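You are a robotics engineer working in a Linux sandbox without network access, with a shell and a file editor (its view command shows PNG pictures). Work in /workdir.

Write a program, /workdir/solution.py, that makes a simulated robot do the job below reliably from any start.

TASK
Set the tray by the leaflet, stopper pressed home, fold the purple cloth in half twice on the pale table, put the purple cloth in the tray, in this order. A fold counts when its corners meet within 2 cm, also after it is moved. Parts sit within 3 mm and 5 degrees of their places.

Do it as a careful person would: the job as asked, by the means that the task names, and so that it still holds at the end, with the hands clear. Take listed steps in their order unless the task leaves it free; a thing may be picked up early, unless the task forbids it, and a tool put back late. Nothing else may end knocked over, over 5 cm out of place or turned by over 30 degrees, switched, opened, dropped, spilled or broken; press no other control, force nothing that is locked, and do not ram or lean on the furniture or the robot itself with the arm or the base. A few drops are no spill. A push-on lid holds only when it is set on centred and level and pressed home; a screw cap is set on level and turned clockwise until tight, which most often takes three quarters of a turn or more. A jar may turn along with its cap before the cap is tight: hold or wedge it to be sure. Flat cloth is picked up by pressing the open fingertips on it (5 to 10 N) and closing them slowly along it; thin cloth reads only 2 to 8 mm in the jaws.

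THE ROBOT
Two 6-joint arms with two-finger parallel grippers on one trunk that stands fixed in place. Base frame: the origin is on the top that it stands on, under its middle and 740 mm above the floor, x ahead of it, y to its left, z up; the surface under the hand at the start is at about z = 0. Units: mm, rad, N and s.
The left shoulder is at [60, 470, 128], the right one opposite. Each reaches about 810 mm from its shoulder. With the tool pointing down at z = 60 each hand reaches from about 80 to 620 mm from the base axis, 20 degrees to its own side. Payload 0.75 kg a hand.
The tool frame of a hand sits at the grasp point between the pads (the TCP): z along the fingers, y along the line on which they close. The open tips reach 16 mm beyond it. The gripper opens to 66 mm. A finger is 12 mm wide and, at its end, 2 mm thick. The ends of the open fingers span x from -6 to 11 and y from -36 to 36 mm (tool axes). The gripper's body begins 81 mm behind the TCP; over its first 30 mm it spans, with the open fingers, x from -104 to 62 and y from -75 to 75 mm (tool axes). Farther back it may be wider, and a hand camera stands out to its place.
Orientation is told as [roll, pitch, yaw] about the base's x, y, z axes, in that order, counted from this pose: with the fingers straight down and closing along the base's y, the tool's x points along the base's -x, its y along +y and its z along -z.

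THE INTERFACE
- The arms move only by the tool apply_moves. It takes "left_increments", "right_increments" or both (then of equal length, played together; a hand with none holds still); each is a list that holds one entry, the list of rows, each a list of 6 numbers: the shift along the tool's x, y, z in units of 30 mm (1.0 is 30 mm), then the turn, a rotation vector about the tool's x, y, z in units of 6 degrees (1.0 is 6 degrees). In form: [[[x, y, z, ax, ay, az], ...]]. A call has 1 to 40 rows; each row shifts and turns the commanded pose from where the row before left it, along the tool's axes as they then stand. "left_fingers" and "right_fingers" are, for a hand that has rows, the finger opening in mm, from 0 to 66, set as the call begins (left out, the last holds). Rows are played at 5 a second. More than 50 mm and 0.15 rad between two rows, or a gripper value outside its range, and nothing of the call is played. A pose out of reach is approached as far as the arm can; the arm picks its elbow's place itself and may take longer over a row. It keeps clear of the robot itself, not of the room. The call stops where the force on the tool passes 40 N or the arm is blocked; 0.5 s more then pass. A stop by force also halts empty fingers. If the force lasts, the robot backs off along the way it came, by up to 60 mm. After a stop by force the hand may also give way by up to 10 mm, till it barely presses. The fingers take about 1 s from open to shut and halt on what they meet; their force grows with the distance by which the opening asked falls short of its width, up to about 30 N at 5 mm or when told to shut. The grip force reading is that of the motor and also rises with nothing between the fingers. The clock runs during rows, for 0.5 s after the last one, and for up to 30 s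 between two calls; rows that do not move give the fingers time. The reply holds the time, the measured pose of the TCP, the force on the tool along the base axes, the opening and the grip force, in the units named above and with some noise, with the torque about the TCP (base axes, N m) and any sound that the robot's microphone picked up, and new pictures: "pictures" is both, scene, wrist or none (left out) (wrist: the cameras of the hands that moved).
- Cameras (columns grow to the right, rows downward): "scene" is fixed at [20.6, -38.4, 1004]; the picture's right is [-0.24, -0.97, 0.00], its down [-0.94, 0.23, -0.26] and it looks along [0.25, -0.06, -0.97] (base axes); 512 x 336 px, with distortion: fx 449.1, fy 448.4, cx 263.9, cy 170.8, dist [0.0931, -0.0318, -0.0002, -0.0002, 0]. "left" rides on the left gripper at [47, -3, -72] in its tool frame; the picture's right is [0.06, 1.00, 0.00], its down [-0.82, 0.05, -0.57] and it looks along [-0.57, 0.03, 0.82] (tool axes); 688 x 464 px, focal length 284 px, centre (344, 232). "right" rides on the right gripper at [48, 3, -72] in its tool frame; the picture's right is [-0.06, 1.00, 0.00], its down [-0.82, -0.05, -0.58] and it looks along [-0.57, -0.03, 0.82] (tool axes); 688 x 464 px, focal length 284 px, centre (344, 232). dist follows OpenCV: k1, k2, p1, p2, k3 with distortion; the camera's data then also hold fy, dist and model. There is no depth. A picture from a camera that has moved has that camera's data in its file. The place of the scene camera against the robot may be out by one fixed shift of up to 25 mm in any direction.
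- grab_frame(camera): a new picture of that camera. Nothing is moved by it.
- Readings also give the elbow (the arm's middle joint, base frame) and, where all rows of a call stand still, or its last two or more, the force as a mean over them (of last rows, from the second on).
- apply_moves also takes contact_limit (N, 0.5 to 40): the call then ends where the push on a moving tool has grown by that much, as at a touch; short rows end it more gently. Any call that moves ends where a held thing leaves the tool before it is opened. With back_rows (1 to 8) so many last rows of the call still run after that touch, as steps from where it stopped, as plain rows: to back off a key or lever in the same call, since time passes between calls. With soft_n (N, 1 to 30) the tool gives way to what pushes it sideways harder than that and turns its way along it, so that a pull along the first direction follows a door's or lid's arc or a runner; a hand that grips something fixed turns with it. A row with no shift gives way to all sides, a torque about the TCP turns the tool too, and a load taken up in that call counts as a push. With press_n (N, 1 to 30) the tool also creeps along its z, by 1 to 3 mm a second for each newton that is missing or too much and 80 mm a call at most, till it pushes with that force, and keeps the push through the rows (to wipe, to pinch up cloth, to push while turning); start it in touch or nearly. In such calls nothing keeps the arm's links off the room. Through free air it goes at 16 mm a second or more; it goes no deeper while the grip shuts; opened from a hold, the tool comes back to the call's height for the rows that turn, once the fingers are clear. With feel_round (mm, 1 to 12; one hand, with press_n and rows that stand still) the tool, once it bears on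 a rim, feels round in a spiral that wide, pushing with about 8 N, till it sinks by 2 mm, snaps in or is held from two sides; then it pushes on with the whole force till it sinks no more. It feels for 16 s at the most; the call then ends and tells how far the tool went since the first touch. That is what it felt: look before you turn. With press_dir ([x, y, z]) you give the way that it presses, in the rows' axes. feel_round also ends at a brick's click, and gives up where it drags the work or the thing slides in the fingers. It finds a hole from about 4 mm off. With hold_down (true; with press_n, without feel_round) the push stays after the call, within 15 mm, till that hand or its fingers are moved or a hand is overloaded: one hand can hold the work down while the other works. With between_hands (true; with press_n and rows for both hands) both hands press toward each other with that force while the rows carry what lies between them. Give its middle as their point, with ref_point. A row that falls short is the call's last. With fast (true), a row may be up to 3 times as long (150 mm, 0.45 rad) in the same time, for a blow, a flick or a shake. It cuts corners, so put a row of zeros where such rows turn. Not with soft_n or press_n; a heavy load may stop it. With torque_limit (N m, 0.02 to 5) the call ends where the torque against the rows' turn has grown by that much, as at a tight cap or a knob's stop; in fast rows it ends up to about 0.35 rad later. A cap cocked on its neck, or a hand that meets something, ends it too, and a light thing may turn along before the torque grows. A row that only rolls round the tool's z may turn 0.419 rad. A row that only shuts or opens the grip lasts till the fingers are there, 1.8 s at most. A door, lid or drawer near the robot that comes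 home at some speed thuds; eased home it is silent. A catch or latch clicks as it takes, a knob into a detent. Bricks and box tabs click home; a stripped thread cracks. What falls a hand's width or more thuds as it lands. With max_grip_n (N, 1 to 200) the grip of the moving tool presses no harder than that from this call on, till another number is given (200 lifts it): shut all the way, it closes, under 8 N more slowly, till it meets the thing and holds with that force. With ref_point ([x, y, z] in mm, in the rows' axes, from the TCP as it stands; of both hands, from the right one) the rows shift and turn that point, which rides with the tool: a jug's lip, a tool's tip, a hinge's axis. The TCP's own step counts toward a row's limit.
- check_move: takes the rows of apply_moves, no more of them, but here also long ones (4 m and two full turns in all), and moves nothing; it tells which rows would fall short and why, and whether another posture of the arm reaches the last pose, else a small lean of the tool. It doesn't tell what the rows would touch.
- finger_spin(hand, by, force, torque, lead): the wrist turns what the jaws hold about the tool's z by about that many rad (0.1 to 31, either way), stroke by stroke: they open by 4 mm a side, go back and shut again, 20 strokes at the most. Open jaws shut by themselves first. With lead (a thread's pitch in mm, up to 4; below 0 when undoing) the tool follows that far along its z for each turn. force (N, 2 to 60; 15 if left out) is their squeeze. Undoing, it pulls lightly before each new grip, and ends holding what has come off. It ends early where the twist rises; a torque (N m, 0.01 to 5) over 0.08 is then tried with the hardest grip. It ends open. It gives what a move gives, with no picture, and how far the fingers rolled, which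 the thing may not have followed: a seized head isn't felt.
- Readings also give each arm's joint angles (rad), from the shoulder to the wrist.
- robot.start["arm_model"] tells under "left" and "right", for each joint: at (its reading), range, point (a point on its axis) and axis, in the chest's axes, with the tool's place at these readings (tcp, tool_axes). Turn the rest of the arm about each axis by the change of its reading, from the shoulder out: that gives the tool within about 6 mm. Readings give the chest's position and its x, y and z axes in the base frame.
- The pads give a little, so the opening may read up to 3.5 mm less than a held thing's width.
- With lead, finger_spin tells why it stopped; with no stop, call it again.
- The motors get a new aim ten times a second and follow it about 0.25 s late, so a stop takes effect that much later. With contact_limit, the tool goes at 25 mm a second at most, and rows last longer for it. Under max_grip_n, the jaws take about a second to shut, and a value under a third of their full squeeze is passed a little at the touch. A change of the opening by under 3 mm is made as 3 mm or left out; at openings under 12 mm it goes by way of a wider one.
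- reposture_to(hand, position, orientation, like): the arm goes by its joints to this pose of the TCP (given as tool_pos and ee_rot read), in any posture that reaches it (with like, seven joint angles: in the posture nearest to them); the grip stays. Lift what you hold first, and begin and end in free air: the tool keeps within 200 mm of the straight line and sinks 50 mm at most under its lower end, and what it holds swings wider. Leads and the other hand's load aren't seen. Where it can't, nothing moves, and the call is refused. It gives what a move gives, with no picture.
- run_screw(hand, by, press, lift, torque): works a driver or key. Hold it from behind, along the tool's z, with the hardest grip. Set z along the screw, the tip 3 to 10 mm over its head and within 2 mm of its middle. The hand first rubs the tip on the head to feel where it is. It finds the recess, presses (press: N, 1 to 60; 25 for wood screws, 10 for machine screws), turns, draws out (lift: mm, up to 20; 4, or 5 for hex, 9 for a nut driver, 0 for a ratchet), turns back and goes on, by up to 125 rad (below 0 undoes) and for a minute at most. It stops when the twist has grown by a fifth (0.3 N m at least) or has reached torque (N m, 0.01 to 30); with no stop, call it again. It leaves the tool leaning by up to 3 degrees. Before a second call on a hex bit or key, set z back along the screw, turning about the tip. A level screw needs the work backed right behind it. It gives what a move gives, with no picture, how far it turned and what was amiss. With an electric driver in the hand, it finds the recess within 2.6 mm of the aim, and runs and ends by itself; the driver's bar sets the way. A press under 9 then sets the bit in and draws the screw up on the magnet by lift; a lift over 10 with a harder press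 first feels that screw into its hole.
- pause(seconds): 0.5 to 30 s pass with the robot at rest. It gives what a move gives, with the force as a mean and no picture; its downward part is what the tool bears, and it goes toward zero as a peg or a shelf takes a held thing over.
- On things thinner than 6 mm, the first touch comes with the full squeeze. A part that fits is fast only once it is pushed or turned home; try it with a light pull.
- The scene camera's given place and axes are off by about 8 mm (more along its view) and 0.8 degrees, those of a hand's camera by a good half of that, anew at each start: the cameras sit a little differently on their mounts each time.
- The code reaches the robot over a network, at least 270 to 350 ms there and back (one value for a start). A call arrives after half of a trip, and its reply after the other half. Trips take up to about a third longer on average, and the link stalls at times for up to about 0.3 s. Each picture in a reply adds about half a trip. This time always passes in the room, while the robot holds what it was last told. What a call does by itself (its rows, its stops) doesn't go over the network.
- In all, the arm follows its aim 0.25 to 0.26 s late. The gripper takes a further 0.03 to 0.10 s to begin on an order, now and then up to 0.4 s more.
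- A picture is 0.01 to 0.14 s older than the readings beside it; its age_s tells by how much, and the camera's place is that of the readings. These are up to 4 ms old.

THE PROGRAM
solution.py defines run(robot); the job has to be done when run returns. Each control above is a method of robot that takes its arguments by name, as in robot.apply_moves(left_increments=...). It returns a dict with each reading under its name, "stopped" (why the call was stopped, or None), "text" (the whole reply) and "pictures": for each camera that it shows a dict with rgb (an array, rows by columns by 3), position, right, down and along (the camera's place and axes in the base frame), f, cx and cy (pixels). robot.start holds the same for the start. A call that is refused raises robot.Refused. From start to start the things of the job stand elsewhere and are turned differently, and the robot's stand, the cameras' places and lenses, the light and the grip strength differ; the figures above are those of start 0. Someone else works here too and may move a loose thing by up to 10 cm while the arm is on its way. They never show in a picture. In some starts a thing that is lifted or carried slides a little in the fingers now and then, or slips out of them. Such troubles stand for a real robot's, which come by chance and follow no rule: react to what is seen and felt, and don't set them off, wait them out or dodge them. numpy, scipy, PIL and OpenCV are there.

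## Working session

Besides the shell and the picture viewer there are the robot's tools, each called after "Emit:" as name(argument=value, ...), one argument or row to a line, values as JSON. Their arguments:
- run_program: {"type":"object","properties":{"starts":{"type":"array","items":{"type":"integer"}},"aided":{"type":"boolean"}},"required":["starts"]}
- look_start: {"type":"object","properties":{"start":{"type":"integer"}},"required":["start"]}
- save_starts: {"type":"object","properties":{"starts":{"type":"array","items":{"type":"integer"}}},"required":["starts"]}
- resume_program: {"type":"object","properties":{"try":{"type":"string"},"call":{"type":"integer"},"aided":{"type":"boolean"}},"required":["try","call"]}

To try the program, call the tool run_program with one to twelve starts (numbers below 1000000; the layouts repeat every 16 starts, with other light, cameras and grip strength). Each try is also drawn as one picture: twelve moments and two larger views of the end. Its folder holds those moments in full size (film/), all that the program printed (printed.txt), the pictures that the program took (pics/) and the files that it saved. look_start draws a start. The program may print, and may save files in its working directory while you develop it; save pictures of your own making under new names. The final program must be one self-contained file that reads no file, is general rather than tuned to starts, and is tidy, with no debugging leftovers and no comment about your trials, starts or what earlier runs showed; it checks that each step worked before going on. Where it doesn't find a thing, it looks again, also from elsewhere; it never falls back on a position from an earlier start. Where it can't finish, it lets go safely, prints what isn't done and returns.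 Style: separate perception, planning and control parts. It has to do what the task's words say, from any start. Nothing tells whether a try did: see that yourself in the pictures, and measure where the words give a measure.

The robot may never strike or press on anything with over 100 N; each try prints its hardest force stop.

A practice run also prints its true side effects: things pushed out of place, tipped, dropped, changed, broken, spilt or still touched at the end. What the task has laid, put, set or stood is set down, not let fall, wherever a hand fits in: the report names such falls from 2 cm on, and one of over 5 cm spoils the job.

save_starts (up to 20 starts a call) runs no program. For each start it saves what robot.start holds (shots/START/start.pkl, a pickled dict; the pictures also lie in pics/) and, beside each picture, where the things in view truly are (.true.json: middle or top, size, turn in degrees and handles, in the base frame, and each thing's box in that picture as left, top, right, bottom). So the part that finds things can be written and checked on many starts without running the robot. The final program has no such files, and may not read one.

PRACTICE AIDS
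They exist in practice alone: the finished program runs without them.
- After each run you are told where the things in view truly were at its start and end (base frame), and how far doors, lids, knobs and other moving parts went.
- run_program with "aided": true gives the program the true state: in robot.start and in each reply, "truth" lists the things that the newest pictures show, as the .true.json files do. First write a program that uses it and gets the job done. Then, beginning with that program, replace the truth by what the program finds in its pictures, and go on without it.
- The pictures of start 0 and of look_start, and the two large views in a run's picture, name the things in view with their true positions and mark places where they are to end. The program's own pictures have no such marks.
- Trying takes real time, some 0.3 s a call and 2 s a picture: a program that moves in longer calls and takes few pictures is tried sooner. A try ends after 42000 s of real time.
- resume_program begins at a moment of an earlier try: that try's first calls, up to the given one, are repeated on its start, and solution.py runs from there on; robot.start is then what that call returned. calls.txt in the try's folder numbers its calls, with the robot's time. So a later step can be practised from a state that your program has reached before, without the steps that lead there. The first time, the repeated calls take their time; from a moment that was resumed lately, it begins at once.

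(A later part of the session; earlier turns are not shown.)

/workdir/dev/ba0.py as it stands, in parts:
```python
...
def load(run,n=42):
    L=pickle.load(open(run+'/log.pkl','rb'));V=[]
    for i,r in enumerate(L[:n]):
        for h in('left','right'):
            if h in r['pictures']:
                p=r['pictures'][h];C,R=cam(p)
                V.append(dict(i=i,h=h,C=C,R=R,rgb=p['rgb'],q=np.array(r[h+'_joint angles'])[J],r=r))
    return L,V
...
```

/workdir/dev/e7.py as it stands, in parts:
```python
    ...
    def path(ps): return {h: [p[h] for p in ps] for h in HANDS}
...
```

```bash
cd /workdir; cat src/40_planning.py src/70_tray_work.py
```

```text
# =============================================================================
# Planning: free space, routes, grasps and placements
# =============================================================================

SIDE = {"left": 1, "right": -1}
OTHER = {"left": "right", "right": "left"}


def box_points(xs, ys, zs, step=25.0):
    return lattice(*[np.linspace(a, b, int(np.ceil((b - a) / step)) + 1) for a, b in (xs, ys, zs)])


HAND_BODY = np.concatenate([box_points((-30, 30), (-75, 75), (-108, -81), 30),
                            box_points((-104, -30), (-23, 23), (-160, -100), 30),
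                            box_points((35, 64), (-22, 22), (-110, -68), 30),
                            box_points((-35, 35), (-35, 35), (-230, -120), 70)])
FINGER = np.array([(x, y, z) for z, xs, thick in ((16, (-3, 9), 2), (6, (-4, 12), 8),
                                                  (-6, (-7, 15), 14), (-19, (-13, 16), 21),
                                                  (-32, (-19, 18), 29), (-55, (-30, 30), 29))
                   for x in xs for y in (0, thick)], float)


def finger_points(opening):
    finger = FINGER + (0, opening / 2, 0)
    return np.concatenate([finger, finger * (1, -1, 1)])


def hand_points(opening):
    return np.concatenate([finger_points(opening), HAND_BODY])


def tips_at(point, axes):
    """The tool pose that puts the finger tips at a point."""
    return Pose(np.asarray(point, float) - axes @ TIPS, axes)


def backed_off(pose, by):
    return pose.shifted(-by * pose.R[:, 2])


@dataclass
class Room:
    """What is known to be on the table."""
    leaflet: Leaflet
    tray: Slab = None
    board: Slab = None
    shirt: Heap = None
    cloth: Heap = None
    parts: dict = field(default_factory=dict)

    def clearance(self, points, but=()):
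        """The distance of points from everything that a hand must not push, except the table."""
        pole = np.hypot(points[..., 0], points[..., 1]) - np.where(points[..., 2] < 110, 48, 28)
        things = [self.leaflet, self.tray, self.board, self.shirt]
        things += [part for shape, part in self.parts.items() if shape not in but]
        return np.min([pole] + [thing.distance(points) for thing in things if thing], axis=0)

    def may_hold(self, points):
        """Whether a part can be at these points."""
        return ((self.leaflet.distance(points) > 5) & (np.hypot(*points.T[:2]) > 58)
                & (self.shirt.distance(points) > -1))

    def level(self, xy):
        """The height of the surface that a part at xy rests on."""
        return max(BOARD_TOP * (self.board.aside(xy) < 0), TRAY_FLOOR * (self.tray.aside(xy) < 0))

    def free_spots(self, xs, ys, but=(), cloth=True):
        """Places on the table with their distance from the nearest thing."""
        spots = lattice(np.arange(*xs, 20.0), np.arange(*ys, 20.0))
        room = self.clearance(at_level(spots, 8), but)
        if cloth and self.cloth:
            room = np.minimum(room, self.cloth.distance(at_level(spots, 8)))
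        return spots, room


def pose_merit(room, arm, pose, opening, but, approach=60):
    """Rates a hand's pose and the straight way into it: 0 is ideal, None is not possible."""
    margin = min(arm.margin(pose), arm.margin(backed_off(pose, approach)))
    if margin < 0.09:
        return None
    fingers, body = pose.apply(finger_points(opening)), pose.apply(HAND_BODY)
    gap = min(room.clearance(fingers, but).min() + 4, fingers[:, 2].min() + 6,
              room.clearance(body, but).min() - 4, body[:, 2].min() - 4)
    if gap < 7:
        return None
    lean, twist = angle_between(pose.R[:, 2], -UP), abs(wrap(pose.yaw - arm.bearing(pose.p)))
    return min(gap - 22, 0) / 15 + 3 * min(margin - 0.25, 0) - lean - lean ** 2 / 2 - 0.08 * twist


@dataclass
class Grasp:
    pose: Pose
    width: float
    merit: float
    in_cloth: bool

    @property
    def opening(self):
        return min(self.width + 20, FULL_OPEN)


# Where each part may be held: height on its axis, reach of the tips beyond that, and a penalty.
HOLDS = {FLASK: [(33, 8, 0.0), (66, 5, 1.0)], STOPPER: [(16.5, 3.5, 0.0)],
         BOWL: [(37, 10, 0.0), (34, 2, 1.0)]}


def grasps(room, arm, part):
    """The ways in which an arm can take a part across its axis, the best first."""
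    if abs(part.axis[2]) > 0.7:
        closings = unit(np.cross(at_level(along(np.radians(np.arange(0, 360, 15))), 0), part.axis))
        leans, upright = (0, -0.2, 0.2, -0.4, 0.4, 0.6), part.axis * np.sign(part.axis[2])
    else:
        closings = unit(np.cross(UP, part.axis)) * [[1], [-1]]
        leans, upright = np.arange(-0.9, 0.91, 0.15), UP
    found = []
    for (height, depth, penalty), y, lean in itertools.product(HOLDS[part.shape], closings, leans):
        z = turn(lean * y) @ -upright
        pose = tips_at(part.point(height) + depth * z, np.c_[np.cross(y, z), y, z])
        grasp = Grasp(pose, 2 * float(part.shape.radius_at(height)), 0.0, False)
        merit = pose_merit(room, arm, pose, grasp.opening, [part.shape])
        if merit is not None:
            gap = room.cloth.distance(pose.apply(finger_points(grasp.opening))).min()
            nearness = ramp(gap, 15, 0) * (1 + max(65 - pose.p[2], 0) / 12)
            grasp.merit, grasp.in_cloth = merit - penalty - nearness, gap < 4
            found.append(grasp)
    return sorted(found, key=lambda grasp: -grasp.merit)


def holding_pose(held, target, axes):
    """The tool pose nearest to `axes` that brings a held part (in tool axes) to a target."""
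    axes = swing(axes @ held.axis, target.axis) @ axes
    return Pose(target.foot - axes @ held.foot, axes)


def placement(room, arm, held, target, opening):
    """The best tool pose for setting a held part down at a target, and its merit."""
    best, best_merit, but = None, -np.inf, [held.shape, SEATS[held.shape]]
    first = holding_pose(held, target, TOOL_DOWN).R
    for spin in np.radians(np.arange(0, 360, 15)):
        pose = holding_pose(held, target, turn(spin * target.axis) @ first)
        merit = pose_merit(room, arm, pose, opening, but) if abs(pose.R[2, 1]) < 0.3 else None
        if merit is not None and merit > best_merit and arm.margin(pose.shifted(90 * UP)) > 0.06:
            best, best_merit = pose, merit
    return best, best_merit


def relay_spots(room, arms, shape):
    """A few free places on the table that both arms reach, the best first."""
    spots, gaps = room.free_spots((130, 460), (-140, 101), [shape])
    far = np.max([np.linalg.norm(spots - arm.chain.shoulder[:2], axis=1) for arm in arms.values()], 0)
    chosen = []
    for k in np.argsort(0.7 * np.maximum(far - 520, 0) - np.minimum(gaps, 105)):
        if gaps[k] > shape.radius + 15 and all(dist(spots[k], other) > 55 for other in chosen):
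            chosen.append(spots[k])
    return chosen[:3]


@dataclass
class Move:
    hand: str
    grasp: Grasp
    target: Part
    merit: float


def best_move(room, arms, part, targets, hands=HANDS, steepest=np.pi):
    """The best way to take a part and set it down at one of the targets, or None."""
    choices = [(hand, grasp) for hand in hands for grasp in grasps(room, arms[hand], part)
               if angle_between(grasp.pose.R[:, 2], -part.axis) < steepest]
    choices.sort(key=lambda choice: -choice[1].merit)
    best = None
    for (hand, grasp), target in itertools.product(choices[:110], targets):
        if best and grasp.merit < best.merit + 0.3:
            break
        pose, merit = placement(room, arms[hand], part.moved(grasp.pose.inverse()), target,
                                grasp.opening)
        if pose and (not best or grasp.merit + merit > best.merit + 0.15):
            best = Move(hand, grasp, target, grasp.merit + merit)
    return best


def plan_move(room, arms, part, home):
    """The next move that brings a part nearer to its home, or None.

    Only the right arm reaches the tray. A part that it cannot take from above is first stood up
    between the arms; failing that, it is laid there in a way that lets it be stood up.
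    """
    spots = relay_spots(room, arms, part.shape)
    standing = [Part.resting(part.shape, spot, 0) for spot in spots]
    direct = best_move(room, arms, part, [home], ["right"], 0.45)
    relay = best_move(room, arms, part, standing)
    if direct and (not relay or direct.grasp.merit > relay.grasp.merit - 1.0):
        return direct
    if relay:
        return relay
    lying = [Part.resting(part.shape, spot, 0, at(along(angle), 0))
             for spot in spots[:2] for angle in np.radians([-130, -90, -50, 50, 90, 130])]
    sequels = [best_move(room, arms, target, standing[:1]) for target in lying]
    order = sorted((-sequel.merit, k) for k, sequel in enumerate(sequels) if sequel)
    return next(filter(None, (best_move(room, arms, part, [lying[k]]) for _, k in order)), None)


def between(arm, a, b, share):
    """A pose on the straight line from a to b, and the angle between the two.

    The hand turns the way round that its wrist allows.
    """
    roll = 0.0
    qa, qb = arm.joints_for(a), arm.joints_for(b)
    if qa is not None and qb is not None:
        roll = (qb - qa)[5] * arm.chain.signs[5] - (qb - qa)[0] * arm.chain.signs[0]
    tilt = turn_vector(b.R @ turn(-roll * UP) @ a.R.T)
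    pose = Pose(a.p + share * (b.p - a.p), turn(share * tilt) @ a.R @ turn(share * roll * UP))
    return pose, abs(roll) + np.linalg.norm(tilt)


def raised(arm, pose, level):
    """The pose lifted to a level, and drawn toward the shoulder if the arm is too short for that."""
    inward = -at(along(arm.bearing(pose.p)), 0)
    lifted = [pose.shifted(max(level - pose.p[2], 0) * UP + pull * inward) for pull in range(0, 120, 15)]
    return next((pose for pose in lifted if arm.margin(pose) > 0.05), pose)


def sweep(arm, a, b):
    """Poses from a to b that lie on a straight line in the joint angles."""
    qa, qb = arm.joints_for(a) + arm.offsets, arm.joints_for(b) + arm.offsets
    count = int(max(dist(a.p, b.p) / 32, np.abs(qb - qa).sum() / 0.2, between(arm, a, b, 1)[1] / 0.11))
    return [arm.chain.forward(q) for q in np.linspace(qa, qb, count + 2)[1:]]


def route(room, arm, goal, points, but=()):
    """A path up, across and down to a goal: the lowest that keeps points of the tool clear."""
    if arm.margin(goal) < 0.02:
        raise Setback(f"the {arm.name} hand cannot reach {np.round(goal.p)}")
    start, best, best_gap = arm.pose, None, -np.inf
    for level in (0, 60, 90, 120, 150, 180, 210):
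        above = raised(arm, start, level)
        across = [above] + sweep(arm, above, raised(arm, goal, level))
        swept = np.array([pose.apply(points) for pose in across])
        soft = room.cloth.distance(swept) if room.cloth else swept[..., 2] - 45
        gap = min(room.clearance(swept, but).min(), swept[..., 2].min(), soft.min())
        if gap > best_gap + 1:
            best, best_gap = across, gap
        if gap > 15:
            break
    return best[dist(best[0].p, start.p) < 1:] + [goal] * (dist(best[-1].p, goal.p) > 1)


# =============================================================================
# Control: setting the tray
# =============================================================================

SURE = 0.42         # support from which a fit is believed


class TrayWork:
    """Puts flask, stopper and bowl in their places, as the leaflet shows them."""

    def __init__(self, crew, views):
        self.crew, self.rig, self.arms, self.room = crew, crew.rig, crew.arms, crew.room
        self.placed = set()         # the parts that a close look has shown in their seats
        self.misses = []            # the places where a close look did not show the part
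        self.stopper_tight = False
        self.cloth_moves = 0
        self.note_parts(views)

    # ---- finding -------------------------------------------------------------

    def note_part(self, views, shape):
        """Records where the views show a part; if they do not show it, it is forgotten."""
        ghosts = [place for place in self.misses if self.missed(place) > 1]
        part = find_part(views, shape, self.room, ghosts)
        if SEATS[shape] in RINGS or SEATS[shape] in self.placed:
            at_home = refit_upright(nearest_views(views, self.home(shape).centre), self.home(shape), 6)
            if at_home.support > max(SURE, part.support - 0.12 if part else 0):
                part = at_home
        self.room.parts.pop(shape, None)
        if part and part.support > 0.2:
            self.room.parts[shape] = part
        say("found", show(part))  #D

    def note_parts(self, views):
        for shape in SEATS:
            if shape in self.placed:
                self.room.parts[shape] = self.home(shape)
            else:
                self.note_part(views, shape)

    def look_again(self):
        """Surveys the table, and from more places if that does not show every part well."""
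        for thorough in (False, True):
            self.note_parts(self.crew.survey(thorough))
            if all(shape in self.placed or shape in self.room.parts and self.room.parts[shape].support > 0.5
                   for shape in SEATS):
                return

    def missed(self, place):
        return sum(dist(place, miss) < 25 for miss in self.misses)

    def home(self, shape):
        seat = self.room.parts[SEATS[shape]]
        foot = seat.top - 10 * UP if shape is STOPPER else seat.foot
        return Part(shape, foot + shape.height / 2 * UP)

    def is_seated(self, part):
        """Whether a part is seen upright in its seat."""
        if part.support < SURE or SEATS[part.shape] not in self.room.parts:
            return False
        off = part.centre - self.home(part.shape).centre
        aside, above, tilt = (5.0, 9.0, 0.25) if part.shape is STOPPER else (4.0, 6.0, 0.08)
        return np.hypot(*off[:2]) < aside and off[2] < above and part.tilt < tilt

    def note_close(self, part):
        """Records a part as a close look shows it."""
        self.room.parts[part.shape] = part
        self.placed.discard(part.shape)
        if self.is_seated(part):
            self.placed.add(part.shape)

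    # ---- taking and putting --------------------------------------------------

    def holds(self, hand, grasp):
        return abs(self.arms[hand].opening + 1.5 - grasp.width) < 4.5

    def keep_holding(self, hand, grasp):
        if not self.holds(hand, grasp):
            raise Setback("a part has slipped out of the fingers")

    def take(self, hand, part, grasp):
        """Grips and lifts a part. Returns it in tool axes, or None after noting where it is now."""
        arm, shape = self.arms[hand], part.shape
        self.crew.park(OTHER[hand])
        views = self.crew.inspect(hand, grasp.pose, opening=FULL_OPEN)
        seen = refit(views, part)
        if seen.support < 0.62:
            other = fit_any_way(views, shape, part.centre[:2], self.room.level(part.centre[:2]))
            seen = other if other.support > seen.support + 0.04 else seen
        say("seen", hand, show(seen), "last", refit(views[-1:], seen, 2).support)  #D
        if min(seen.support, refit(views[-1:], seen, 2).support) < SURE:
            self.misses.append(part.centre)
            self.look_again()
            return None
        self.note_close(seen)
        if angle_between(seen.axis, part.axis) > 0.2 or shape in self.placed:
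            return None
        pose = holding_pose(part.moved(grasp.pose.inverse()), seen, grasp.pose.R)
        near = backed_off(pose, min(shape.height / 2 + 18, 45))
        self.rig.move({hand: near}, fingers={hand: grasp.opening}, rest=2)
        self.rig.settle({hand: near}, 1.0, 3)
        self.rig.move({hand: pose}, step=8)
        self.rig.settle({hand: pose}, 0.9, 2)
        if dist(arm.pose.p, pose.p) < 4:
            held = seen.moved(arm.pose.inverse())
            self.rig.fingers({hand: 0})
            say("gripped", arm.pose.p - pose.p, arm.opening, arm.grip)  #D
            if self.holds(hand, grasp):
                self.rig.move({hand: arm.pose.shifted(25 * UP)}, step=10, pictures="wrist")
            if self.holds(hand, grasp):
                return self.see_held(hand, Part(shape, held.centre * (1, 0, 1),
                                                unit(held.axis * (1, 0, 1))))
        say("take failed", arm.pose.p - pose.p, arm.opening)  #D
        self.let_go(hand, grasp)
        self.check(hand, shape)
        return None

    def see_held(self, hand, held):
        """How a part sits in the fingers by now, from the picture of the last move."""
        seen = held_part(self.rig.picture(hand), held)
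        keep(self.rig.picture(hand), "held"); say("held", seen.centre - held.centre, np.degrees(seen.axis - held.axis), seen.support)  #D
        return seen if seen.support > 0.3 else held

    def let_go(self, hand, grasp):
        arm = self.arms[hand]
        self.rig.fingers({hand: min(arm.opening + 8, grasp.opening)}, rows=2)
        self.rig.fingers({hand: grasp.opening}, rows=1)
        self.rig.move({hand: backed_off(arm.pose, 55)}, step=15)

    def lower(self, hand, held, grasp, target, exactly):
        """Sets a held part down from just above a target until it bears.

        Returns the part in tool axes and how far above the target it has stopped.
        """
        arm = self.arms[hand]
        for _ in range(3):
            self.keep_holding(hand, grasp)
            self.rig.move({hand: holding_pose(held, target, arm.pose.R).shifted(15 * UP)},
                          step=15, pictures="wrist")
            self.keep_holding(hand, grasp)
            before, held = held, self.see_held(hand, held)
            if dist(before.foot, held.foot) < 3:
                break
        pose = holding_pose(held, target, arm.pose.R)
        for height, tolerance in ((13, 0.6), (6, 1.5))[not exactly:]:
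            self.rig.move({hand: pose.shifted(height * UP)}, step=4)
            self.rig.settle({hand: pose.shifted(height * UP)}, tolerance)
        height = self.crew.press_down(hand, pose, 1.8)
        say("lowered", arm.pose.p - pose.p, arm.force, arm.opening)  #D
        return held, height

    def put_home(self, hand, held, grasp):
        """Tries to set a held part into its seat. Returns the part in tool axes, and the outcome."""
        arm, shape, kind = self.arms[hand], held.shape, SEATS[held.shape]
        for _ in range(3):
            pose = placement(self.room, arm, held, self.home(shape), grasp.opening)[0]
            if pose is None or angle_between(pose.R[:, 2], -UP) > 0.7:
                break
            seat = refit_upright(self.crew.inspect(hand, pose, held=held), self.room.parts[kind], 14)
            say("seat", show(seat), seat.centre - self.room.parts[kind].centre)  #D
            self.keep_holding(hand, grasp)
            if seat.support < 0.56:
                self.placed.discard(kind)
                break
            self.room.parts[kind] = seat
            held, height = self.lower(hand, held, grasp, self.home(shape), True)
            if height < (7 if shape is STOPPER else 4) or self.snapped():
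                return held, True
            self.rig.move({hand: arm.pose.shifted(15 * UP)}, step=8)
        return held, False

    def put_down(self, hand, held, grasp, targets):
        """Sets a held part on the table at the first target that the arm can reach."""
        arm = self.arms[hand]
        for target in targets:
            pose = placement(self.room, arm, held, target, grasp.opening)[0]
            if pose:
                self.crew.travel(hand, pose.shifted(25 * UP), held)
                return self.lower(hand, held, grasp, target, False)[0]
        raise Setback(f"there is no room to put the {held.shape.name} down")

    def check(self, hand, shape):
        """Looks at a part from where the hand has drawn back to, and from one side."""
        arm = self.arms[hand]
        self.rig.fingers({hand: FULL_OPEN}, rows=2, pictures="wrist")
        views = [self.rig.picture(hand)]
        keep(views[0], "check")  #D
        stands = [Pose(arm.pose.apply((-20, aside, -15)), arm.pose.R) for aside in (50, -50)]
        views += [self.crew.look(hand, stand) for stand in stands if arm.margin(stand) > 0.05][:2]
        seen = refit(views, self.room.parts[shape])
        say("check", show(seen), seen.centre - self.home(shape).centre)  #D
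        self.note_close(seen)
        if seen.support < SURE:
            self.look_again()

    def snapped(self):
        """Whether the stopper has been heard to snap in since it was last taken."""
        self.stopper_tight |= any("snap" in sound for sound in self.rig.sounds)
        return self.stopper_tight

    # ---- the steps -----------------------------------------------------------

    def move_part(self, part, move):
        hand, grasp, shape = move.hand, move.grasp, part.shape
        homeward = dist(move.target.centre, self.home(shape).centre) < 1
        held = self.take(hand, part, grasp)
        if not held:
            return
        if shape is STOPPER:
            self.rig.sounds, self.stopper_tight = [], False
        held, seated = self.put_home(hand, held, grasp) if homeward else (held, False)
        if not seated:
            spots = relay_spots(self.room, self.arms, shape)
            held = self.put_down(hand, held, grasp, [move.target] * (not homeward)
                                 + [Part.resting(shape, spot, 0) for spot in spots])
        self.room.parts[shape] = held.moved(self.arms[hand].pose)
        self.let_go(hand, grasp)
        if homeward and not seated:
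            self.look_again()
        else:
            self.check(hand, shape)

    def press_stopper(self):
        """Presses the stopper with the shut finger tips, and feels whether it is home."""
        arm, top = self.arms["right"], self.room.parts[STOPPER].top
        pose = tips_at(top, hand_axes(arm.bearing(top)))
        self.crew.travel("right", pose.shifted(25 * UP), opening=8)
        self.rig.settle({"right": pose.shifted(8 * UP)})
        self.crew.press_down("right", pose, 1.5)
        self.rig.press("right", 26)
        proud = arm.tips[2] - self.home(STOPPER).top[2]
        self.stopper_tight = self.snapped() or proud < 3.2
        say("pressed", arm.pose.p - pose.p, arm.force, proud, self.stopper_tight)  #D
        self.rig.move({"right": pose.shifted(55 * UP)}, step=10)
        self.check("right", STOPPER)

    def next_part(self):
        """The first part in the leaflet's order that is not yet in its place, or None."""
        return next((shape for shape in SEATS if shape not in self.placed
                     or shape is STOPPER and not self.snapped()), None)

    def under_cloth(self, part, move):
        """Whether the cloth hides a part, lies on it or is in the way of the fingers."""
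        if not part:
            return True
        rim = part.centre[:2] + (part.shape.radius + 10) * along(np.linspace(0, 2 * np.pi, 16))
        around = np.mean(self.room.cloth.distance(at_level(rim, 3)) < 2)
        return around > 0.4 or around > 0 and (not move or move.grasp.in_cloth or move.merit < -2
                                               or part.support < 0.55 or self.missed(part.centre))

    def advance(self, shape, move_cloth):
        """Does the next thing that a part needs."""
        if shape in self.placed:
            return self.press_stopper()
        part = self.room.parts.get(shape)
        move = part and plan_move(self.room, self.arms, part, self.home(shape))
        say("plan", shape.name, move and (move.hand, move.merit, move.grasp.width, move.grasp.in_cloth, move.grasp.pose.yaw, move.grasp.pose.R[:, 2], move.target.centre, move.target.tilt))  #D
        if self.under_cloth(part, move) and self.cloth_moves < 4:
            self.cloth_moves, self.misses = self.cloth_moves + 1, []
            move_cloth(part)
            self.look_again()
        elif move:
            self.move_part(part, move)
        else:
            self.misses += [part.centre] if part else []
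            raise Setback(f"the {shape.name} cannot be " + ("taken" if part else "found"))

    def set_tray(self, move_cloth):
        """Works through the leaflet. `move_cloth` takes the cloth off a part."""
        if any(shape not in self.room.parts or self.room.parts[shape].support < 0.3 for shape in SEATS):
            self.look_again()
        for _ in range(30):
            shape = self.next_part()
            if shape is None:
                return
            try:
                self.advance(shape, move_cloth)
            except Setback:
                say("SETBACK", sys.exc_info()[1])  #D
                self.crew.put_everything_down()
                self.look_again()
        raise Unfinished(f"the {shape.name} is not in its place")

    def confirm(self):
        """Looks closely at all three parts, and strikes off those that are not in their seats."""
        middle = (self.room.parts[SMALL_RING].centre + self.room.parts[LARGE_RING].centre)[:2] / 2
        yaw, arm = self.room.tray.yaw, self.arms["right"]
        stands = [leaning(self.room, arm, at(middle - 75 * along(yaw + swerve), 150), yaw + swerve)
                  for swerve in (0.6, 0.0, -0.6)]
        views = [self.crew.look("right", stand, opening=FULL_OPEN) for stand in stands]
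        for shape in SEATS:
            seen = refit_upright(views, self.home(shape), 8)
            say("confirm", show(seen), seen.centre - self.home(shape).centre)  #D
            if seen.support < SURE:
                self.placed.discard(shape)
```

```bash
cd /workdir; cat src/85_dev.py src/86_common.py dev/wrap.py dev/dry.py dev/dryc.py dev/dc1.py dev/c2.py dev/x1.py dev/x2.py dev/bench.py
```

```text
import pickle, os, time, sys
DEV = dict(n=0, views=[], log=[])
def keep(view, tag=""):
    DEV["n"] += 1
    name = f"d{DEV['n']:03d}_{tag}_{view.hand}"
    cv2.imwrite(name + ".png", view.rgb[:, :, ::-1])
    d = {k: getattr(view, k) for k in ("hand", "f", "centre", "q", "opening")}; d["camera"] = (view.camera.p, view.camera.R); d["tool"] = (view.tool.p, view.tool.R)
    d["name"] = name; d["truth"] = DEV.get("truth"); d["clock"] = DEV.get("clock")
    DEV["views"].append(d)
    pickle.dump(DEV["views"], open("views.pkl", "wb"))
    return view
class Spy:
    def __init__(s, robot): s.r = robot; s.start = robot.start; s.Refused = robot.Refused; s.note(robot.start); s.n = 0
    def note(s, r):
        if r.get("truth"): DEV["truth"] = {**(DEV.get("truth") or {}), **{t["name"]: t for t in r["truth"]}}
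        if "clock" in r: DEV["clock"] = r["clock"]
    def __getattr__(s, k):
        f = getattr(s.r, k)
        def g(*a, **kw):
            r = f(*a, **kw); s.note(r); DEV["log"].append((k, kw, {a_: b for a_, b in r.items() if a_ not in ("pictures", "text")})); s.n += 1; DEV["calls"] = s.n
            if r.get("stopped") or "out of reach" in r["text"]: say("  [stop]", r.get("stopped"), [l for l in r["text"].split("\n") if "out of reach" in l])
            for l in r["text"].split("\n"):
                if "sound" in l or "heard" in l: say("  [snd]", l)
            return r
        return g
np.set_printoptions(precision=1, suppress=True, linewidth=200)
def fmt(x):
    if isinstance(x, (tuple, list)): return "(" + " ".join(map(fmt, x)) + ")"
    if isinstance(x, (float, np.floating)): return f"{x:.3g}"
    if isinstance(x, np.ndarray): return "[" + " ".join(f"{v:.1f}" if abs(v) < 30 else f"{v:.0f}" for v in x.ravel()) + "]"
    return str(x)
def say(*a):
    open("log.txt", "a").write(f"{DEV.get('calls')} t={DEV.get('clock') or 0:.0f} " + " ".join(map(fmt, a)) + "\n")
    if DEV.get("echo"): print(" ".join(map(fmt, a)))


def dump(): pickle.dump(DEV["log"], open("log.pkl", "wb"))
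def save_cal(rig, name): pickle.dump({h: (a.offsets, a.mount.p, a.mount.R, a.nominal_mount.p, a.nominal_mount.R) for h, a in rig.arms.items()}, open(name, "wb"))
def load_cal(rig, name):
    for h, (o, p, R, p0, R0) in pickle.load(open(name, "rb")).items(): rig.arms[h].offsets, rig.arms[h].mount = o, Pose(p, R)
def scene(rig, tag=""):
    DEV["n"] += 1
    cv2.imwrite(f"d{DEV['n']:03d}_{tag}_scene.png", rig.robot.grab_frame(camera="scene")["pictures"]["scene"]["rgb"][:, :, ::-1])
def corners(): return np.array(DEV["truth"]["purple cloth"]["own_corners"])
def cl():
    t = (DEV.get("truth") or {}).get("purple cloth")
    return t and "cloth " + " ".join("(%d %d %d)" % tuple(c) for c in t['own_corners']) + f" open {t['lies_open']} top {t['top_z']:.0f}"


def resumed(robot, cal):
    real = robot.start
    robot.start = pickle.load(open("/workdir/shots/0/start.pkl", "rb"))
    rig = Rig(robot); load_cal(rig, f"/workdir/runs/{cal}/cal.pkl")
    rig.reply = real if "left_tool_pos" in real else robot.pause(seconds=0.5)
    for a in rig.arms.values(): a.read(rig.reply); a.rebase(None, None); a.goal = a.pose
    return rig
NAMES = {"flask": "teal flask", "stopper": "cork stopper", "bowl": "dipping bowl"}
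def show(p):
    if p is None: return "None"
    t = (DEV.get("truth") or {}).get(NAMES.get(p.shape.name))
    return f"{p.shape.name} {fmt(p.centre)} tilt {np.degrees(p.tilt):.0f} sup {p.support:.2f}" + (f" | err {fmt(p.centre - t['centre'])} {t['tilt']}" if t else "")
def room_state(crew):
    r = crew.room
    return dict(leaflet=(r.leaflet.foot, r.leaflet.slant), tray=(r.tray.size, r.tray.centre, r.tray.yaw), board=(r.board.size, r.board.centre, r.board.yaw), shirt=r.shirt.tree.data, parts={s.name: (p.centre, p.axis, p.support) for s, p in r.parts.items()})
def resumed_crew(robot, run):
    crew = Crew.__new__(Crew); crew.rig = resumed(robot, run); crew.arms = crew.rig.arms; d = pickle.load(open(f"/workdir/runs/{run}/room.pkl", "rb"))
    shirt = Heap.__new__(Heap); shirt.tree = cKDTree(d["shirt"])
    crew.room = Room(Leaflet(*d["leaflet"]), Slab(*d["tray"]), Slab(*d["board"]), shirt, None, {s: Part(s, *d["parts"][s.name]) for s in [*SEATS, *RINGS]})
    return crew
def show_top(top, tag="top", marks=(), box=(40, 560, -420, 330)):
    im = top.rgb[:, :, ::-1].copy()
    for p in (top.outline - top.CORNER).astype(int): im[p[0], p[1]] = (0, 255, 255)
    x0, x1, y0, y1 = box
    im = np.ascontiguousarray(im[x0:x1, int(y0 - top.CORNER[1]):int(y1 - top.CORNER[1])][::-1, ::-1])
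    px = lambda c: (int(y1 - 1 - c[1]), int(x1 - 1 - c[0]))
    if DEV.get("truth") and "purple cloth" in DEV["truth"]:
        for k, c in enumerate(corners()):
            cv2.circle(im, px(c), 2, (0, 255, 0), -1); cv2.putText(im, f"{k}", px(c + [3, -3, 0]), 0, .45, (0, 255, 0), 1)
    for m in marks: cv2.drawMarker(im, px(m), (0, 0, 255), cv2.MARKER_TILTED_CROSS, 8)
    for x in range(100, 600, 100): cv2.putText(im, str(x), (0, x1 - x + 4), 0, .35, (0, 255, 255), 1)
    for y in range(-400, 400, 100): cv2.putText(im, str(y), (y1 - y - 12, 10), 0, .35, (0, 255, 255), 1)
    DEV["n"] += 1; cv2.imwrite(f"d{DEV['n']:03d}_{tag}.png", im)

_run = run
def run(robot):
    import traceback
    try: _run(robot)
    except Exception as e:
        open("trace.txt", "w").write(traceback.format_exc()); print("EXC", repr(e), [f.name + ":" + str(f.lineno) for f in traceback.extract_tb(e.__traceback__)][2:])
exec(open('/workdir/dev/lib.py').read())
import json, traceback
os.chdir('/tmp')
def keep(v, tag=""): return v
quiet = len(sys.argv) > 2
_say = say; DEV['echo'] = 1
def say(*a):
    if not quiet or a[0] == "plan" and a[1] in sys.argv[2]: _say(*a)
def truth(k):
    T = {}
    for c in ("scene", "left", "right"):
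        for t in json.load(open(f'/workdir/shots/{k}/pics/000_{c}.true.json'))["things"]: T[t["name"]] = t
    return T
def fake_heap(t, h):
    H = Heap.__new__(Heap); c = np.array(t["corners"])[:, :2]; g = lattice(np.arange(0, 700, 8.), np.arange(-400, 700, 8.))
    d = np.array([cv2.pointPolygonTest(c.astype(np.float32), tuple(map(float, p)), True) for p in g]); H.base = g[d > 0]
    H.tree = cKDTree(np.concatenate([at_level(g[(d > 0) & (10 + 1.3 * d > z)], z) for z in np.arange(3., h, 8)])); return H
def fake_crew(k):
    T = truth(k); crew = Crew(Mock(k)); L = T["leaflet"]; sl = -np.tan(np.radians(L["yaw"] + 90))
    room = crew.room = Room(Leaflet(L["centre"][0] - 96 - sl * L["centre"][1], sl))
    t = T["compress tray"]; room.tray = Slab((300, 210, 22), np.array(t["centre"][:2]), np.radians(t["yaw"]))
    if "small board" in T: t = T["small board"]; room.board = Slab((120, 220, 8), np.array(t["centre"][:2]), np.radians(t["yaw"]))
    room.cloth = fake_heap(T["purple cloth"], 80)
    if "yellow t-shirt" in T: room.shirt = fake_heap(T["yellow t-shirt"], 125)
    for s, pl in RINGS.items(): room.parts[s] = Part.resting(s, room.tray.point(*pl), 8); room.parts[s].support = .7
    for s in SEATS:
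        t = T.get(NAMES[s.name]); 
        if t: a = np.radians(t["tilt"]); room.parts[s] = Part(s, np.array(t["centre"]), at(np.sin(a) * along(np.radians(t["yaw"])), np.cos(a)), .7)
    return crew, T
if __name__ == "__main__":
    def refit(views, part, reach=8): return replace(part, support=.7)
    def held_part(view, guess): return replace(guess, support=.7)
    TrayWork.note_parts = TrayWork.note_part = lambda *a, **k: None
    _take = TrayWork.take
    def take(s, hand, part, grasp):
        m = s.rig.robot; m.width = grasp.width - 1.5; return _take(s, hand, part, grasp)
    TrayWork.take = take
    _pd = Crew.press_down; Crew.press_down = lambda s, h, p, lag, d=0: _pd(s, h, p.shifted(2.3 * UP), lag, 0) * 0
    _am = Mock.apply_moves
    def am(s, **kw):
        for h in HANDS:
            if kw.get(h + "_fingers") == 0: kw[h + "_fingers"] = getattr(s, "width", 2)
        return _am(s, **kw)
    Mock.apply_moves = am
    for k in eval(sys.argv[1]):
        crew, T = fake_crew(k); print("== layout", k); t0 = time.time()
        try:
            for p in SURVEY + SECOND_SURVEY + SURVEY[:1]:
                crew.look_round([p])
                for a in crew.arms.values():
                    g = crew.room.clearance(a.pose.apply(hand_points(66))).min()
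                    if g < 15: print("survey gap", p, g)
            w = TrayWork(crew, []); crew.map_room = lambda v: None
            def mc(part): print("  move cloth"); crew.room.cloth = fake_heap(dict(corners=[[300, -50, 0], [400, -50, 0], [400, -150, 0], [300, -150, 0]]), 60)
            w.set_tray(mc)
            print("  ok rows", crew.rig.robot.rows, "t %.0f" % (time.time() - t0))
        except Exception as e: print("  EXC", repr(e), [f.name + ":" + str(f.lineno) for f in traceback.extract_tb(e.__traceback__)][1:])
import sys; __name__ = "x"
exec(open('/workdir/dev/dry.py').read())
def show_top(*a, **k): pass
_TV = TopView
def fake_top(poly):
    t = _TV.__new__(_TV); m = np.zeros(_TV.SIZE, np.uint8); cv2.fillPoly(m, [(np.array(poly) - _TV.CORNER)[:, ::-1].astype(np.int32)], 1)
    t.cloth = m > 0; t.depth = ndimage.distance_transform_edt(t.cloth); t.outline = max(cv2.findContours(m, 0, 1)[0], key=len)[:, 0, ::-1] + _TV.CORNER; return t
POLY = [None]
def TopView(views, level=0): return fake_top(POLY[0])
DEV["clock"] = 0
def wrapm(name, after):
    f = getattr(ClothWork, name)
    def g(s, *a, **k): r = f(s, *a, **k); after(s, *a, **k); return r
    setattr(ClothWork, name, g)
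def a1(s, h): p = s.arms[h].tips[:2]; d = SIDE[h]; POLY[0] = p + np.array([(0, 0), (RNG.choice([70, 30]), -200 * d), (0, -365 * d), (-50, -200 * d)])
def a2(s, half, length, start, end, height, bodies):
    y = s.centre[1]; w = np.sign(end - start)
    POLY[0] = [(end, y + half), (end - 230, y), (end, y - half)] if length < 250 else [(end + 15 * w, y + 142), (end - 275 * w, y + 142), (end - 275 * w, y - 142), (end + 15 * w, y - 142)]
wrapm("stretch_out", a1); wrapm("lay_with_both", a2); RNG = np.random.default_rng(1)
def hands_gap(crew):
    a, b = (crew.arms[h].pose.apply(hand_points(crew.arms[h].opening)) for h in HANDS); return cKDTree(a).query(b)[0].min()
def watch(crew):
    send = crew.rig._send; worst = [999, 999]
    def f(rows, fingers=None, **o):
        n = len(next(iter(rows.values())))
        for k in range(n):
            r = send({h: v[k:k + 1] for h, v in rows.items()}, fingers, **o)
            if k % 2 == 0 or k == n - 1:
                g = hands_gap(crew), min(crew.room.clearance(a.pose.apply(hand_points(a.opening))).min() for a in crew.arms.values())
                for i in (0, 1):
                    if g[i] < worst[i]: worst[i] = round(g[i]); worst.append((i, [q.name for q in traceback.extract_stack()][3:-2] + [culprit(crew)]))
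        return r
    crew.rig._send = f; return worst
def ready(k):
    crew, T = fake_crew(k); w = TrayWork.__new__(TrayWork); w.room = crew.room
    for s in SEATS: crew.room.parts[s] = w.home(s)
    POLY[0] = np.array(T["purple cloth"]["corners"])[:, :2]; crew.park(*HANDS); crew.room.cloth = None; return crew
def each(job):
  for k in eval(sys.argv[1]):
    try:
        crew = ready(k); worst = watch(crew); cw = ClothWork(crew); job(cw)
        print(k, "ok", cw.centre, crew.rig.robot.rows, worst[:2], [[w[1] for w in worst[2:] if w[0] == i][-1] for i in (0, 1) if worst[i] < (22, 10)[i]])
    except Exception as e: print(k, "EXC", repr(e), [f.name + ":" + str(f.lineno) for f in traceback.extract_tb(e.__traceback__)][2:])
def culprit(crew):
    r = crew.room; out = []
    for h, a in crew.arms.items():
        P = a.pose.apply(hand_points(a.opening))
        d = dict(pole=(np.hypot(P[:, 0], P[:, 1]) - np.where(P[:, 2] < 110, 48, 28)).min(), leaf=r.leaflet.distance(P).min(), tray=r.tray.distance(P).min(), board=r.board.distance(P).min() if r.board else 999, shirt=r.shirt.distance(P).min() if r.shirt else 999)
        k = min(d, key=d.get); out.append((d[k], h, k, a.tips.round()))
    return min(out, key=lambda o: o[0])[1:]
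exec(open('/workdir/dev/dryc.py').read())
def job(cw):
    top = cw.overview("start"); cw.find_side(*cw.find_diagonal(top)); cw.lay_flat(-1)
    top = cw.overview("lay1"); cw.lay_again(top, 1)
    top = cw.overview("lay2"); cw.lay_again(top, -1)
each(job)
def run(robot):
    robot = Spy(robot); crew = Crew(robot); views = crew.calibrate(); crew.map_room(views)
    work, cw = TrayWork(crew, views), ClothWork(crew)
    work.set_tray(cw.move_off); say("TRAY SET", cw.centre); pickle.dump(room_state(crew), open("room.pkl", "wb"))
    crew.park(*HANDS); crew.room.cloth = None
    top = cw.overview("start")
    cw.find_side(*cw.find_diagonal(top)); cw.lay_flat(-1)
    top = cw.overview("lay1"); cw.lay_again(top, 1)
    top = cw.overview("lay2"); cw.lay_again(top, -1)
    top = cw.overview("lay3")
def state(robot):
    c = robot.start["clock"]; run = min({"030_start0": 493, "030_start2": 525, "030_start12": 450, "030_start7": 1711}.items(), key=lambda kv: abs(kv[1] - c))[0]
    robot = Spy(robot); crew = resumed_crew(robot, run); return crew, ClothWork(crew)
def side_look(cw, hand, target, frm, tag):
    z = unit(np.array(target, float) - frm); arm = cw.arms[hand]
    pose = Pose(np.array(frm, float), hand_axes(heading(z), max(np.arccos(-z[2]) - 0.6, 0)))
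    cw.rig.move({hand: pose}, rest=2, pictures="wrist", fingers={hand: 66}); keep(cw.rig.picture(hand), tag); say(tag, cl())
def shake(cw, offsets):
    rows = {}
    for h in HANDS:
        R = cw.arms[h].pose.R; P = np.array([(0, 0, 0)] + list(offsets), float)
        rows[h] = [[*map(float, R.T @ d / 30), 0., 0., 0.] for d in np.diff(P, axis=0)]
    say("shake", cw.rig._send(rows, fast=True), [cw.arms[h].opening for h in HANDS], [cw.arms[h].tips for h in HANDS])
    for h in HANDS: cw.arms[h].rebase(None, None)
def run(robot):
    crew, cw = state(robot); rig = cw.rig
    top = cw.overview("a"); x, y = cw.centre
    for hand, side in SIDE.items(): cw.take_tip(hand, top.tip((-1, side)), -side * np.pi / 4)
    bodies = {hand: -side * np.pi / 4 for hand, side in SIDE.items()}
    cw.carry({h: [at(cw.arms[h].tips, 60), at((x, y + 122 * s), 320)] for h, s in SIDE.items()}, bodies, 25, 4)
    scene(rig, "hung"); say("hung", cl()); rig.robot.pause(seconds=4); scene(rig, "hung"); say("hung", cl())
    for a in (25, 50):
        shake(cw, [(a, 0, 0), (-a, 0, 0), (a, 0, 0), (-a, 0, 0), (0, 0, 0), (0, 0, 0), (0, 0, 0), (0, 0, 0), (0, 0, 0)]); scene(rig, "shaken"); say("shaken", cl())
    shake(cw, [(0, 0, 50), (0, 0, -20), (0, 0, 50), (0, 0, -20), (0, 0, 0), (0, 0, 0), (0, 0, 0), (0, 0, 0)]); scene(rig, "shaken"); say("shaken", cl())
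    cw.lay_flat(-1); cw.overview("b")
exec(open('/workdir/dev/lib.py').read())
def calviews(run):
    if not os.path.exists(f"/workdir/runs/{run}/cal.pkl"): return recal(run)[0]
    st = pickle.load(open("/workdir/shots/0/start.pkl", "rb")); arms = {h: Arm(h, st) for h in HANDS}; vs = load_views(run); c = pickle.load(open(f"/workdir/runs/{run}/cal.pkl", "rb"))
    for v in vs: v.tool = arms[v.hand].chain.forward(v.q + c[v.hand][0]); v.camera = v.tool @ Pose(c[v.hand][1], c[v.hand][2])
    return vs
def surveys(run):
    out, cur = [], []
    for v in calviews(run) + [None]:
        if v is not None and "survey" in v.name and not (cur and v.clock - cur[-1].clock > 9): cur.append(v)
        else:
            if len(cur) >= 12: out.append(cur)
            cur = [v] if v is not None and "survey" in v.name else []
    return out
def room_for(views):
    T = views[-1].truth; L = T["leaflet"]; sl = -np.tan(np.radians(L["yaw"] + 90))
    crew = Crew.__new__(Crew); crew.room = Room(Leaflet(L["centre"][0] - 96 - sl * L["centre"][1], sl)); crew.map_room(views); return crew
```

```bash
cd /workdir; cat dev/lib.py; ls runs | tr '\n' ' '; python3 - <<'E'
import pickle
v=pickle.load(open('/workdir/runs/022_start11/views.pkl','rb')) if __import__('os').path.exists('/workdir/runs/022_start11/views.pkl') else None
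if v: print(v[-1]['truth']['purple cloth'])
E
```

```text
import glob, pickle, sys
exec("".join(open(f).read() for f in sorted(glob.glob('/workdir/src/[0-8]*.py'))))
def load_views(run):
    out = []
    for d in pickle.load(open(f'/workdir/runs/{run}/views.pkl', 'rb')):
        v = View(d['hand'], cv2.imread(f"/workdir/runs/{run}/{d['name']}.png")[:, :, ::-1].copy(), d['f'], d['centre'], Pose(*d['camera']), Pose(*d['tool']), d['q'], d['opening'])
        v.name, v.truth, v.clock = d['name'], d['truth'], d['clock']; out.append(v)
    return out
def circle3(c, r, z, n=40): return np.array([[c[0] + r * np.cos(a), c[1] + r * np.sin(a), z] for a in np.linspace(0, 6.283, n)])
def rect3(t, z, key='centre'):
    a = np.radians(t['yaw']); u, w = along(a) * t['size'][0] / 2, along(a + np.pi / 2) * t['size'][1] / 2; c = np.array(t[key][:2])
    return np.array([at(c + i * u + j * w, z) for i, j in ((1, 1), (1, -1), (-1, -1), (-1, 1), (1, 1))])
def draw(v, curves, S=2, gamma=0.8, colour=(0, 255, 0)):
    im = (255 * (cv2.resize(v.rgb[:, :, ::-1], None, fx=S, fy=S, interpolation=cv2.INTER_CUBIC) / 255.) ** gamma).astype(np.uint8)
    for c in curves:
        p = (v.project(c) + .5) * S - .5
        if len(p) == 1: cv2.circle(im, tuple(np.round(p[0]).astype(int)), 2, colour, -1)
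        else: cv2.polylines(im, [np.round(p * 16).astype(np.int32)], False, colour, 1, cv2.LINE_AA, 4)
    return im
def recal(run):
    """views of a run, with poses from a fresh calibration on its survey"""
    st = pickle.load(open("/workdir/shots/0/start.pkl", "rb")); arms = {h: Arm(h, st) for h in HANDS}; vs = load_views(run); f = f"/workdir/runs/{run}/recal.pkl"
    if not os.path.exists(f):
        sv = [v for v in vs if "survey" in v.name]
        cal = Calibration(sv, {h: a.chain for h, a in arms.items()}, {h: [v.tool.inverse() @ v.camera for v in sv if v.hand == h][0] for h in HANDS}); cal.solve()
        pickle.dump(({h: (cal.result(h)[0], cal.result(h)[1].p, cal.result(h)[1].R) for h in HANDS}, cal.points), open(f, "wb"))
    c, pts = pickle.load(open(f, "rb"))
    for v in vs: v.tool = arms[v.hand].chain.forward(v.q + c[v.hand][0]); v.camera = v.tool @ Pose(*c[v.hand][1:])
    return vs, pts
def crop(v, P, half=45, S=5, curves=(), gamma=0.8):
    im = np.pad(draw(v, curves, S, gamma), ((half * S,) * 2, (half * S,) * 2, (0, 0))); c = np.clip(v.project(P), 0, (687, 463)).astype(int) * S
    return im[c[1]:c[1] + 2 * half * S, c[0]:c[0] + 2 * half * S]
def sheet(ims, cols, name="v/a.png"):
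    ims = list(ims) + [0 * ims[0]] * (-len(ims) % cols); cv2.imwrite("/workdir/" + name, np.vstack([np.hstack(ims[i:i + cols]) for i in range(0, len(ims), cols)]))
class Mock:
    """kinematic stand-in: follows rows exactly, shows the start pictures"""
    class Refused(Exception): pass
    def __init__(s, k=0):
        s.start = pickle.load(open(f"/workdir/shots/{k}/start.pkl", "rb")); s.arms = {h: Arm(h, s.start) for h in HANDS}; s.state = dict(s.start, text="", stopped=None)
        s.cmd = {h: a.chain.forward(a.command) for h, a in s.arms.items()}; s.rows = 0
    def apply_moves(s, **kw):
        for h, a in s.arms.items():
            for r in kw.get(h + "_increments", [[]])[0]:
                r = np.array(r); assert np.linalg.norm(r[:3]) * 30 <= 50 and np.linalg.norm(r[3:]) * np.radians(6) <= .15
                s.cmd[h] = s.cmd[h] @ Pose(r[:3] * 30, turn(r[3:] * np.radians(6))); s.rows += 1
                q = a.chain.inverse(s.cmd[h]); sag, fr = a.lag(q); a.q = np.clip(a.q, q - sag - fr, q - sag + fr)
            p = a.chain.forward(a.q); s.state[h + "_tool_pos"] = p.p; s.state[h + "_ee_rot"] = Rotation.from_matrix(p.R @ TOOL_DOWN).as_euler("xyz")
            s.state[h + "_joint angles"] = np.insert(a.q, 2, 0); s.state[h + "_opening"] = max(2.0, kw.get(h + "_fingers", s.state[h + "_opening"]))
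        return dict(s.state)
    def grab_frame(s, camera): return dict(s.state)
    def pause(s, seconds): return dict(s.state)
002_start0 003_start0 003_start14 003_start3 004_start3 005_start11 006_start11 007_start11 008_start11 009_start11 010_start11 011_start11 012_start11 013_start11 014_start11 015_start11 016_start11 017_start11 018_start11 019_start11 020_start11 021_start11 022_start11 023_start11 024_start11 025_start2 026_start0 026_start1 026_start10 026_start15 026_start5 026_start7 027_start1 027_start15 027_start5 027_start7 028_start0 028_start15 028_start5 028_start7 029_start0 029_start15 029_start3 029_start5 029_start7 030_start0 030_start10 030_start12 030_start2 030_start4 030_start7 031_start2 032_start2 {'name': 'purple cloth', 'centre': [286.0, 27.0, 10.0], 'corners': [[215.0, -49.0, 5.0], [344.0, -48.0, 13.0], [366.0, 80.0, 14.0], [228.0, 99.0, 10.0]], 'top_z': 33.0, 'own_corners': [[240.0, -14.0, 1.0], [203.0, -16.0, 14.0], [215.0, -49.0, 5.0], [223.0, 11.0, 7.0]], 'lies_open': 0.25}
```

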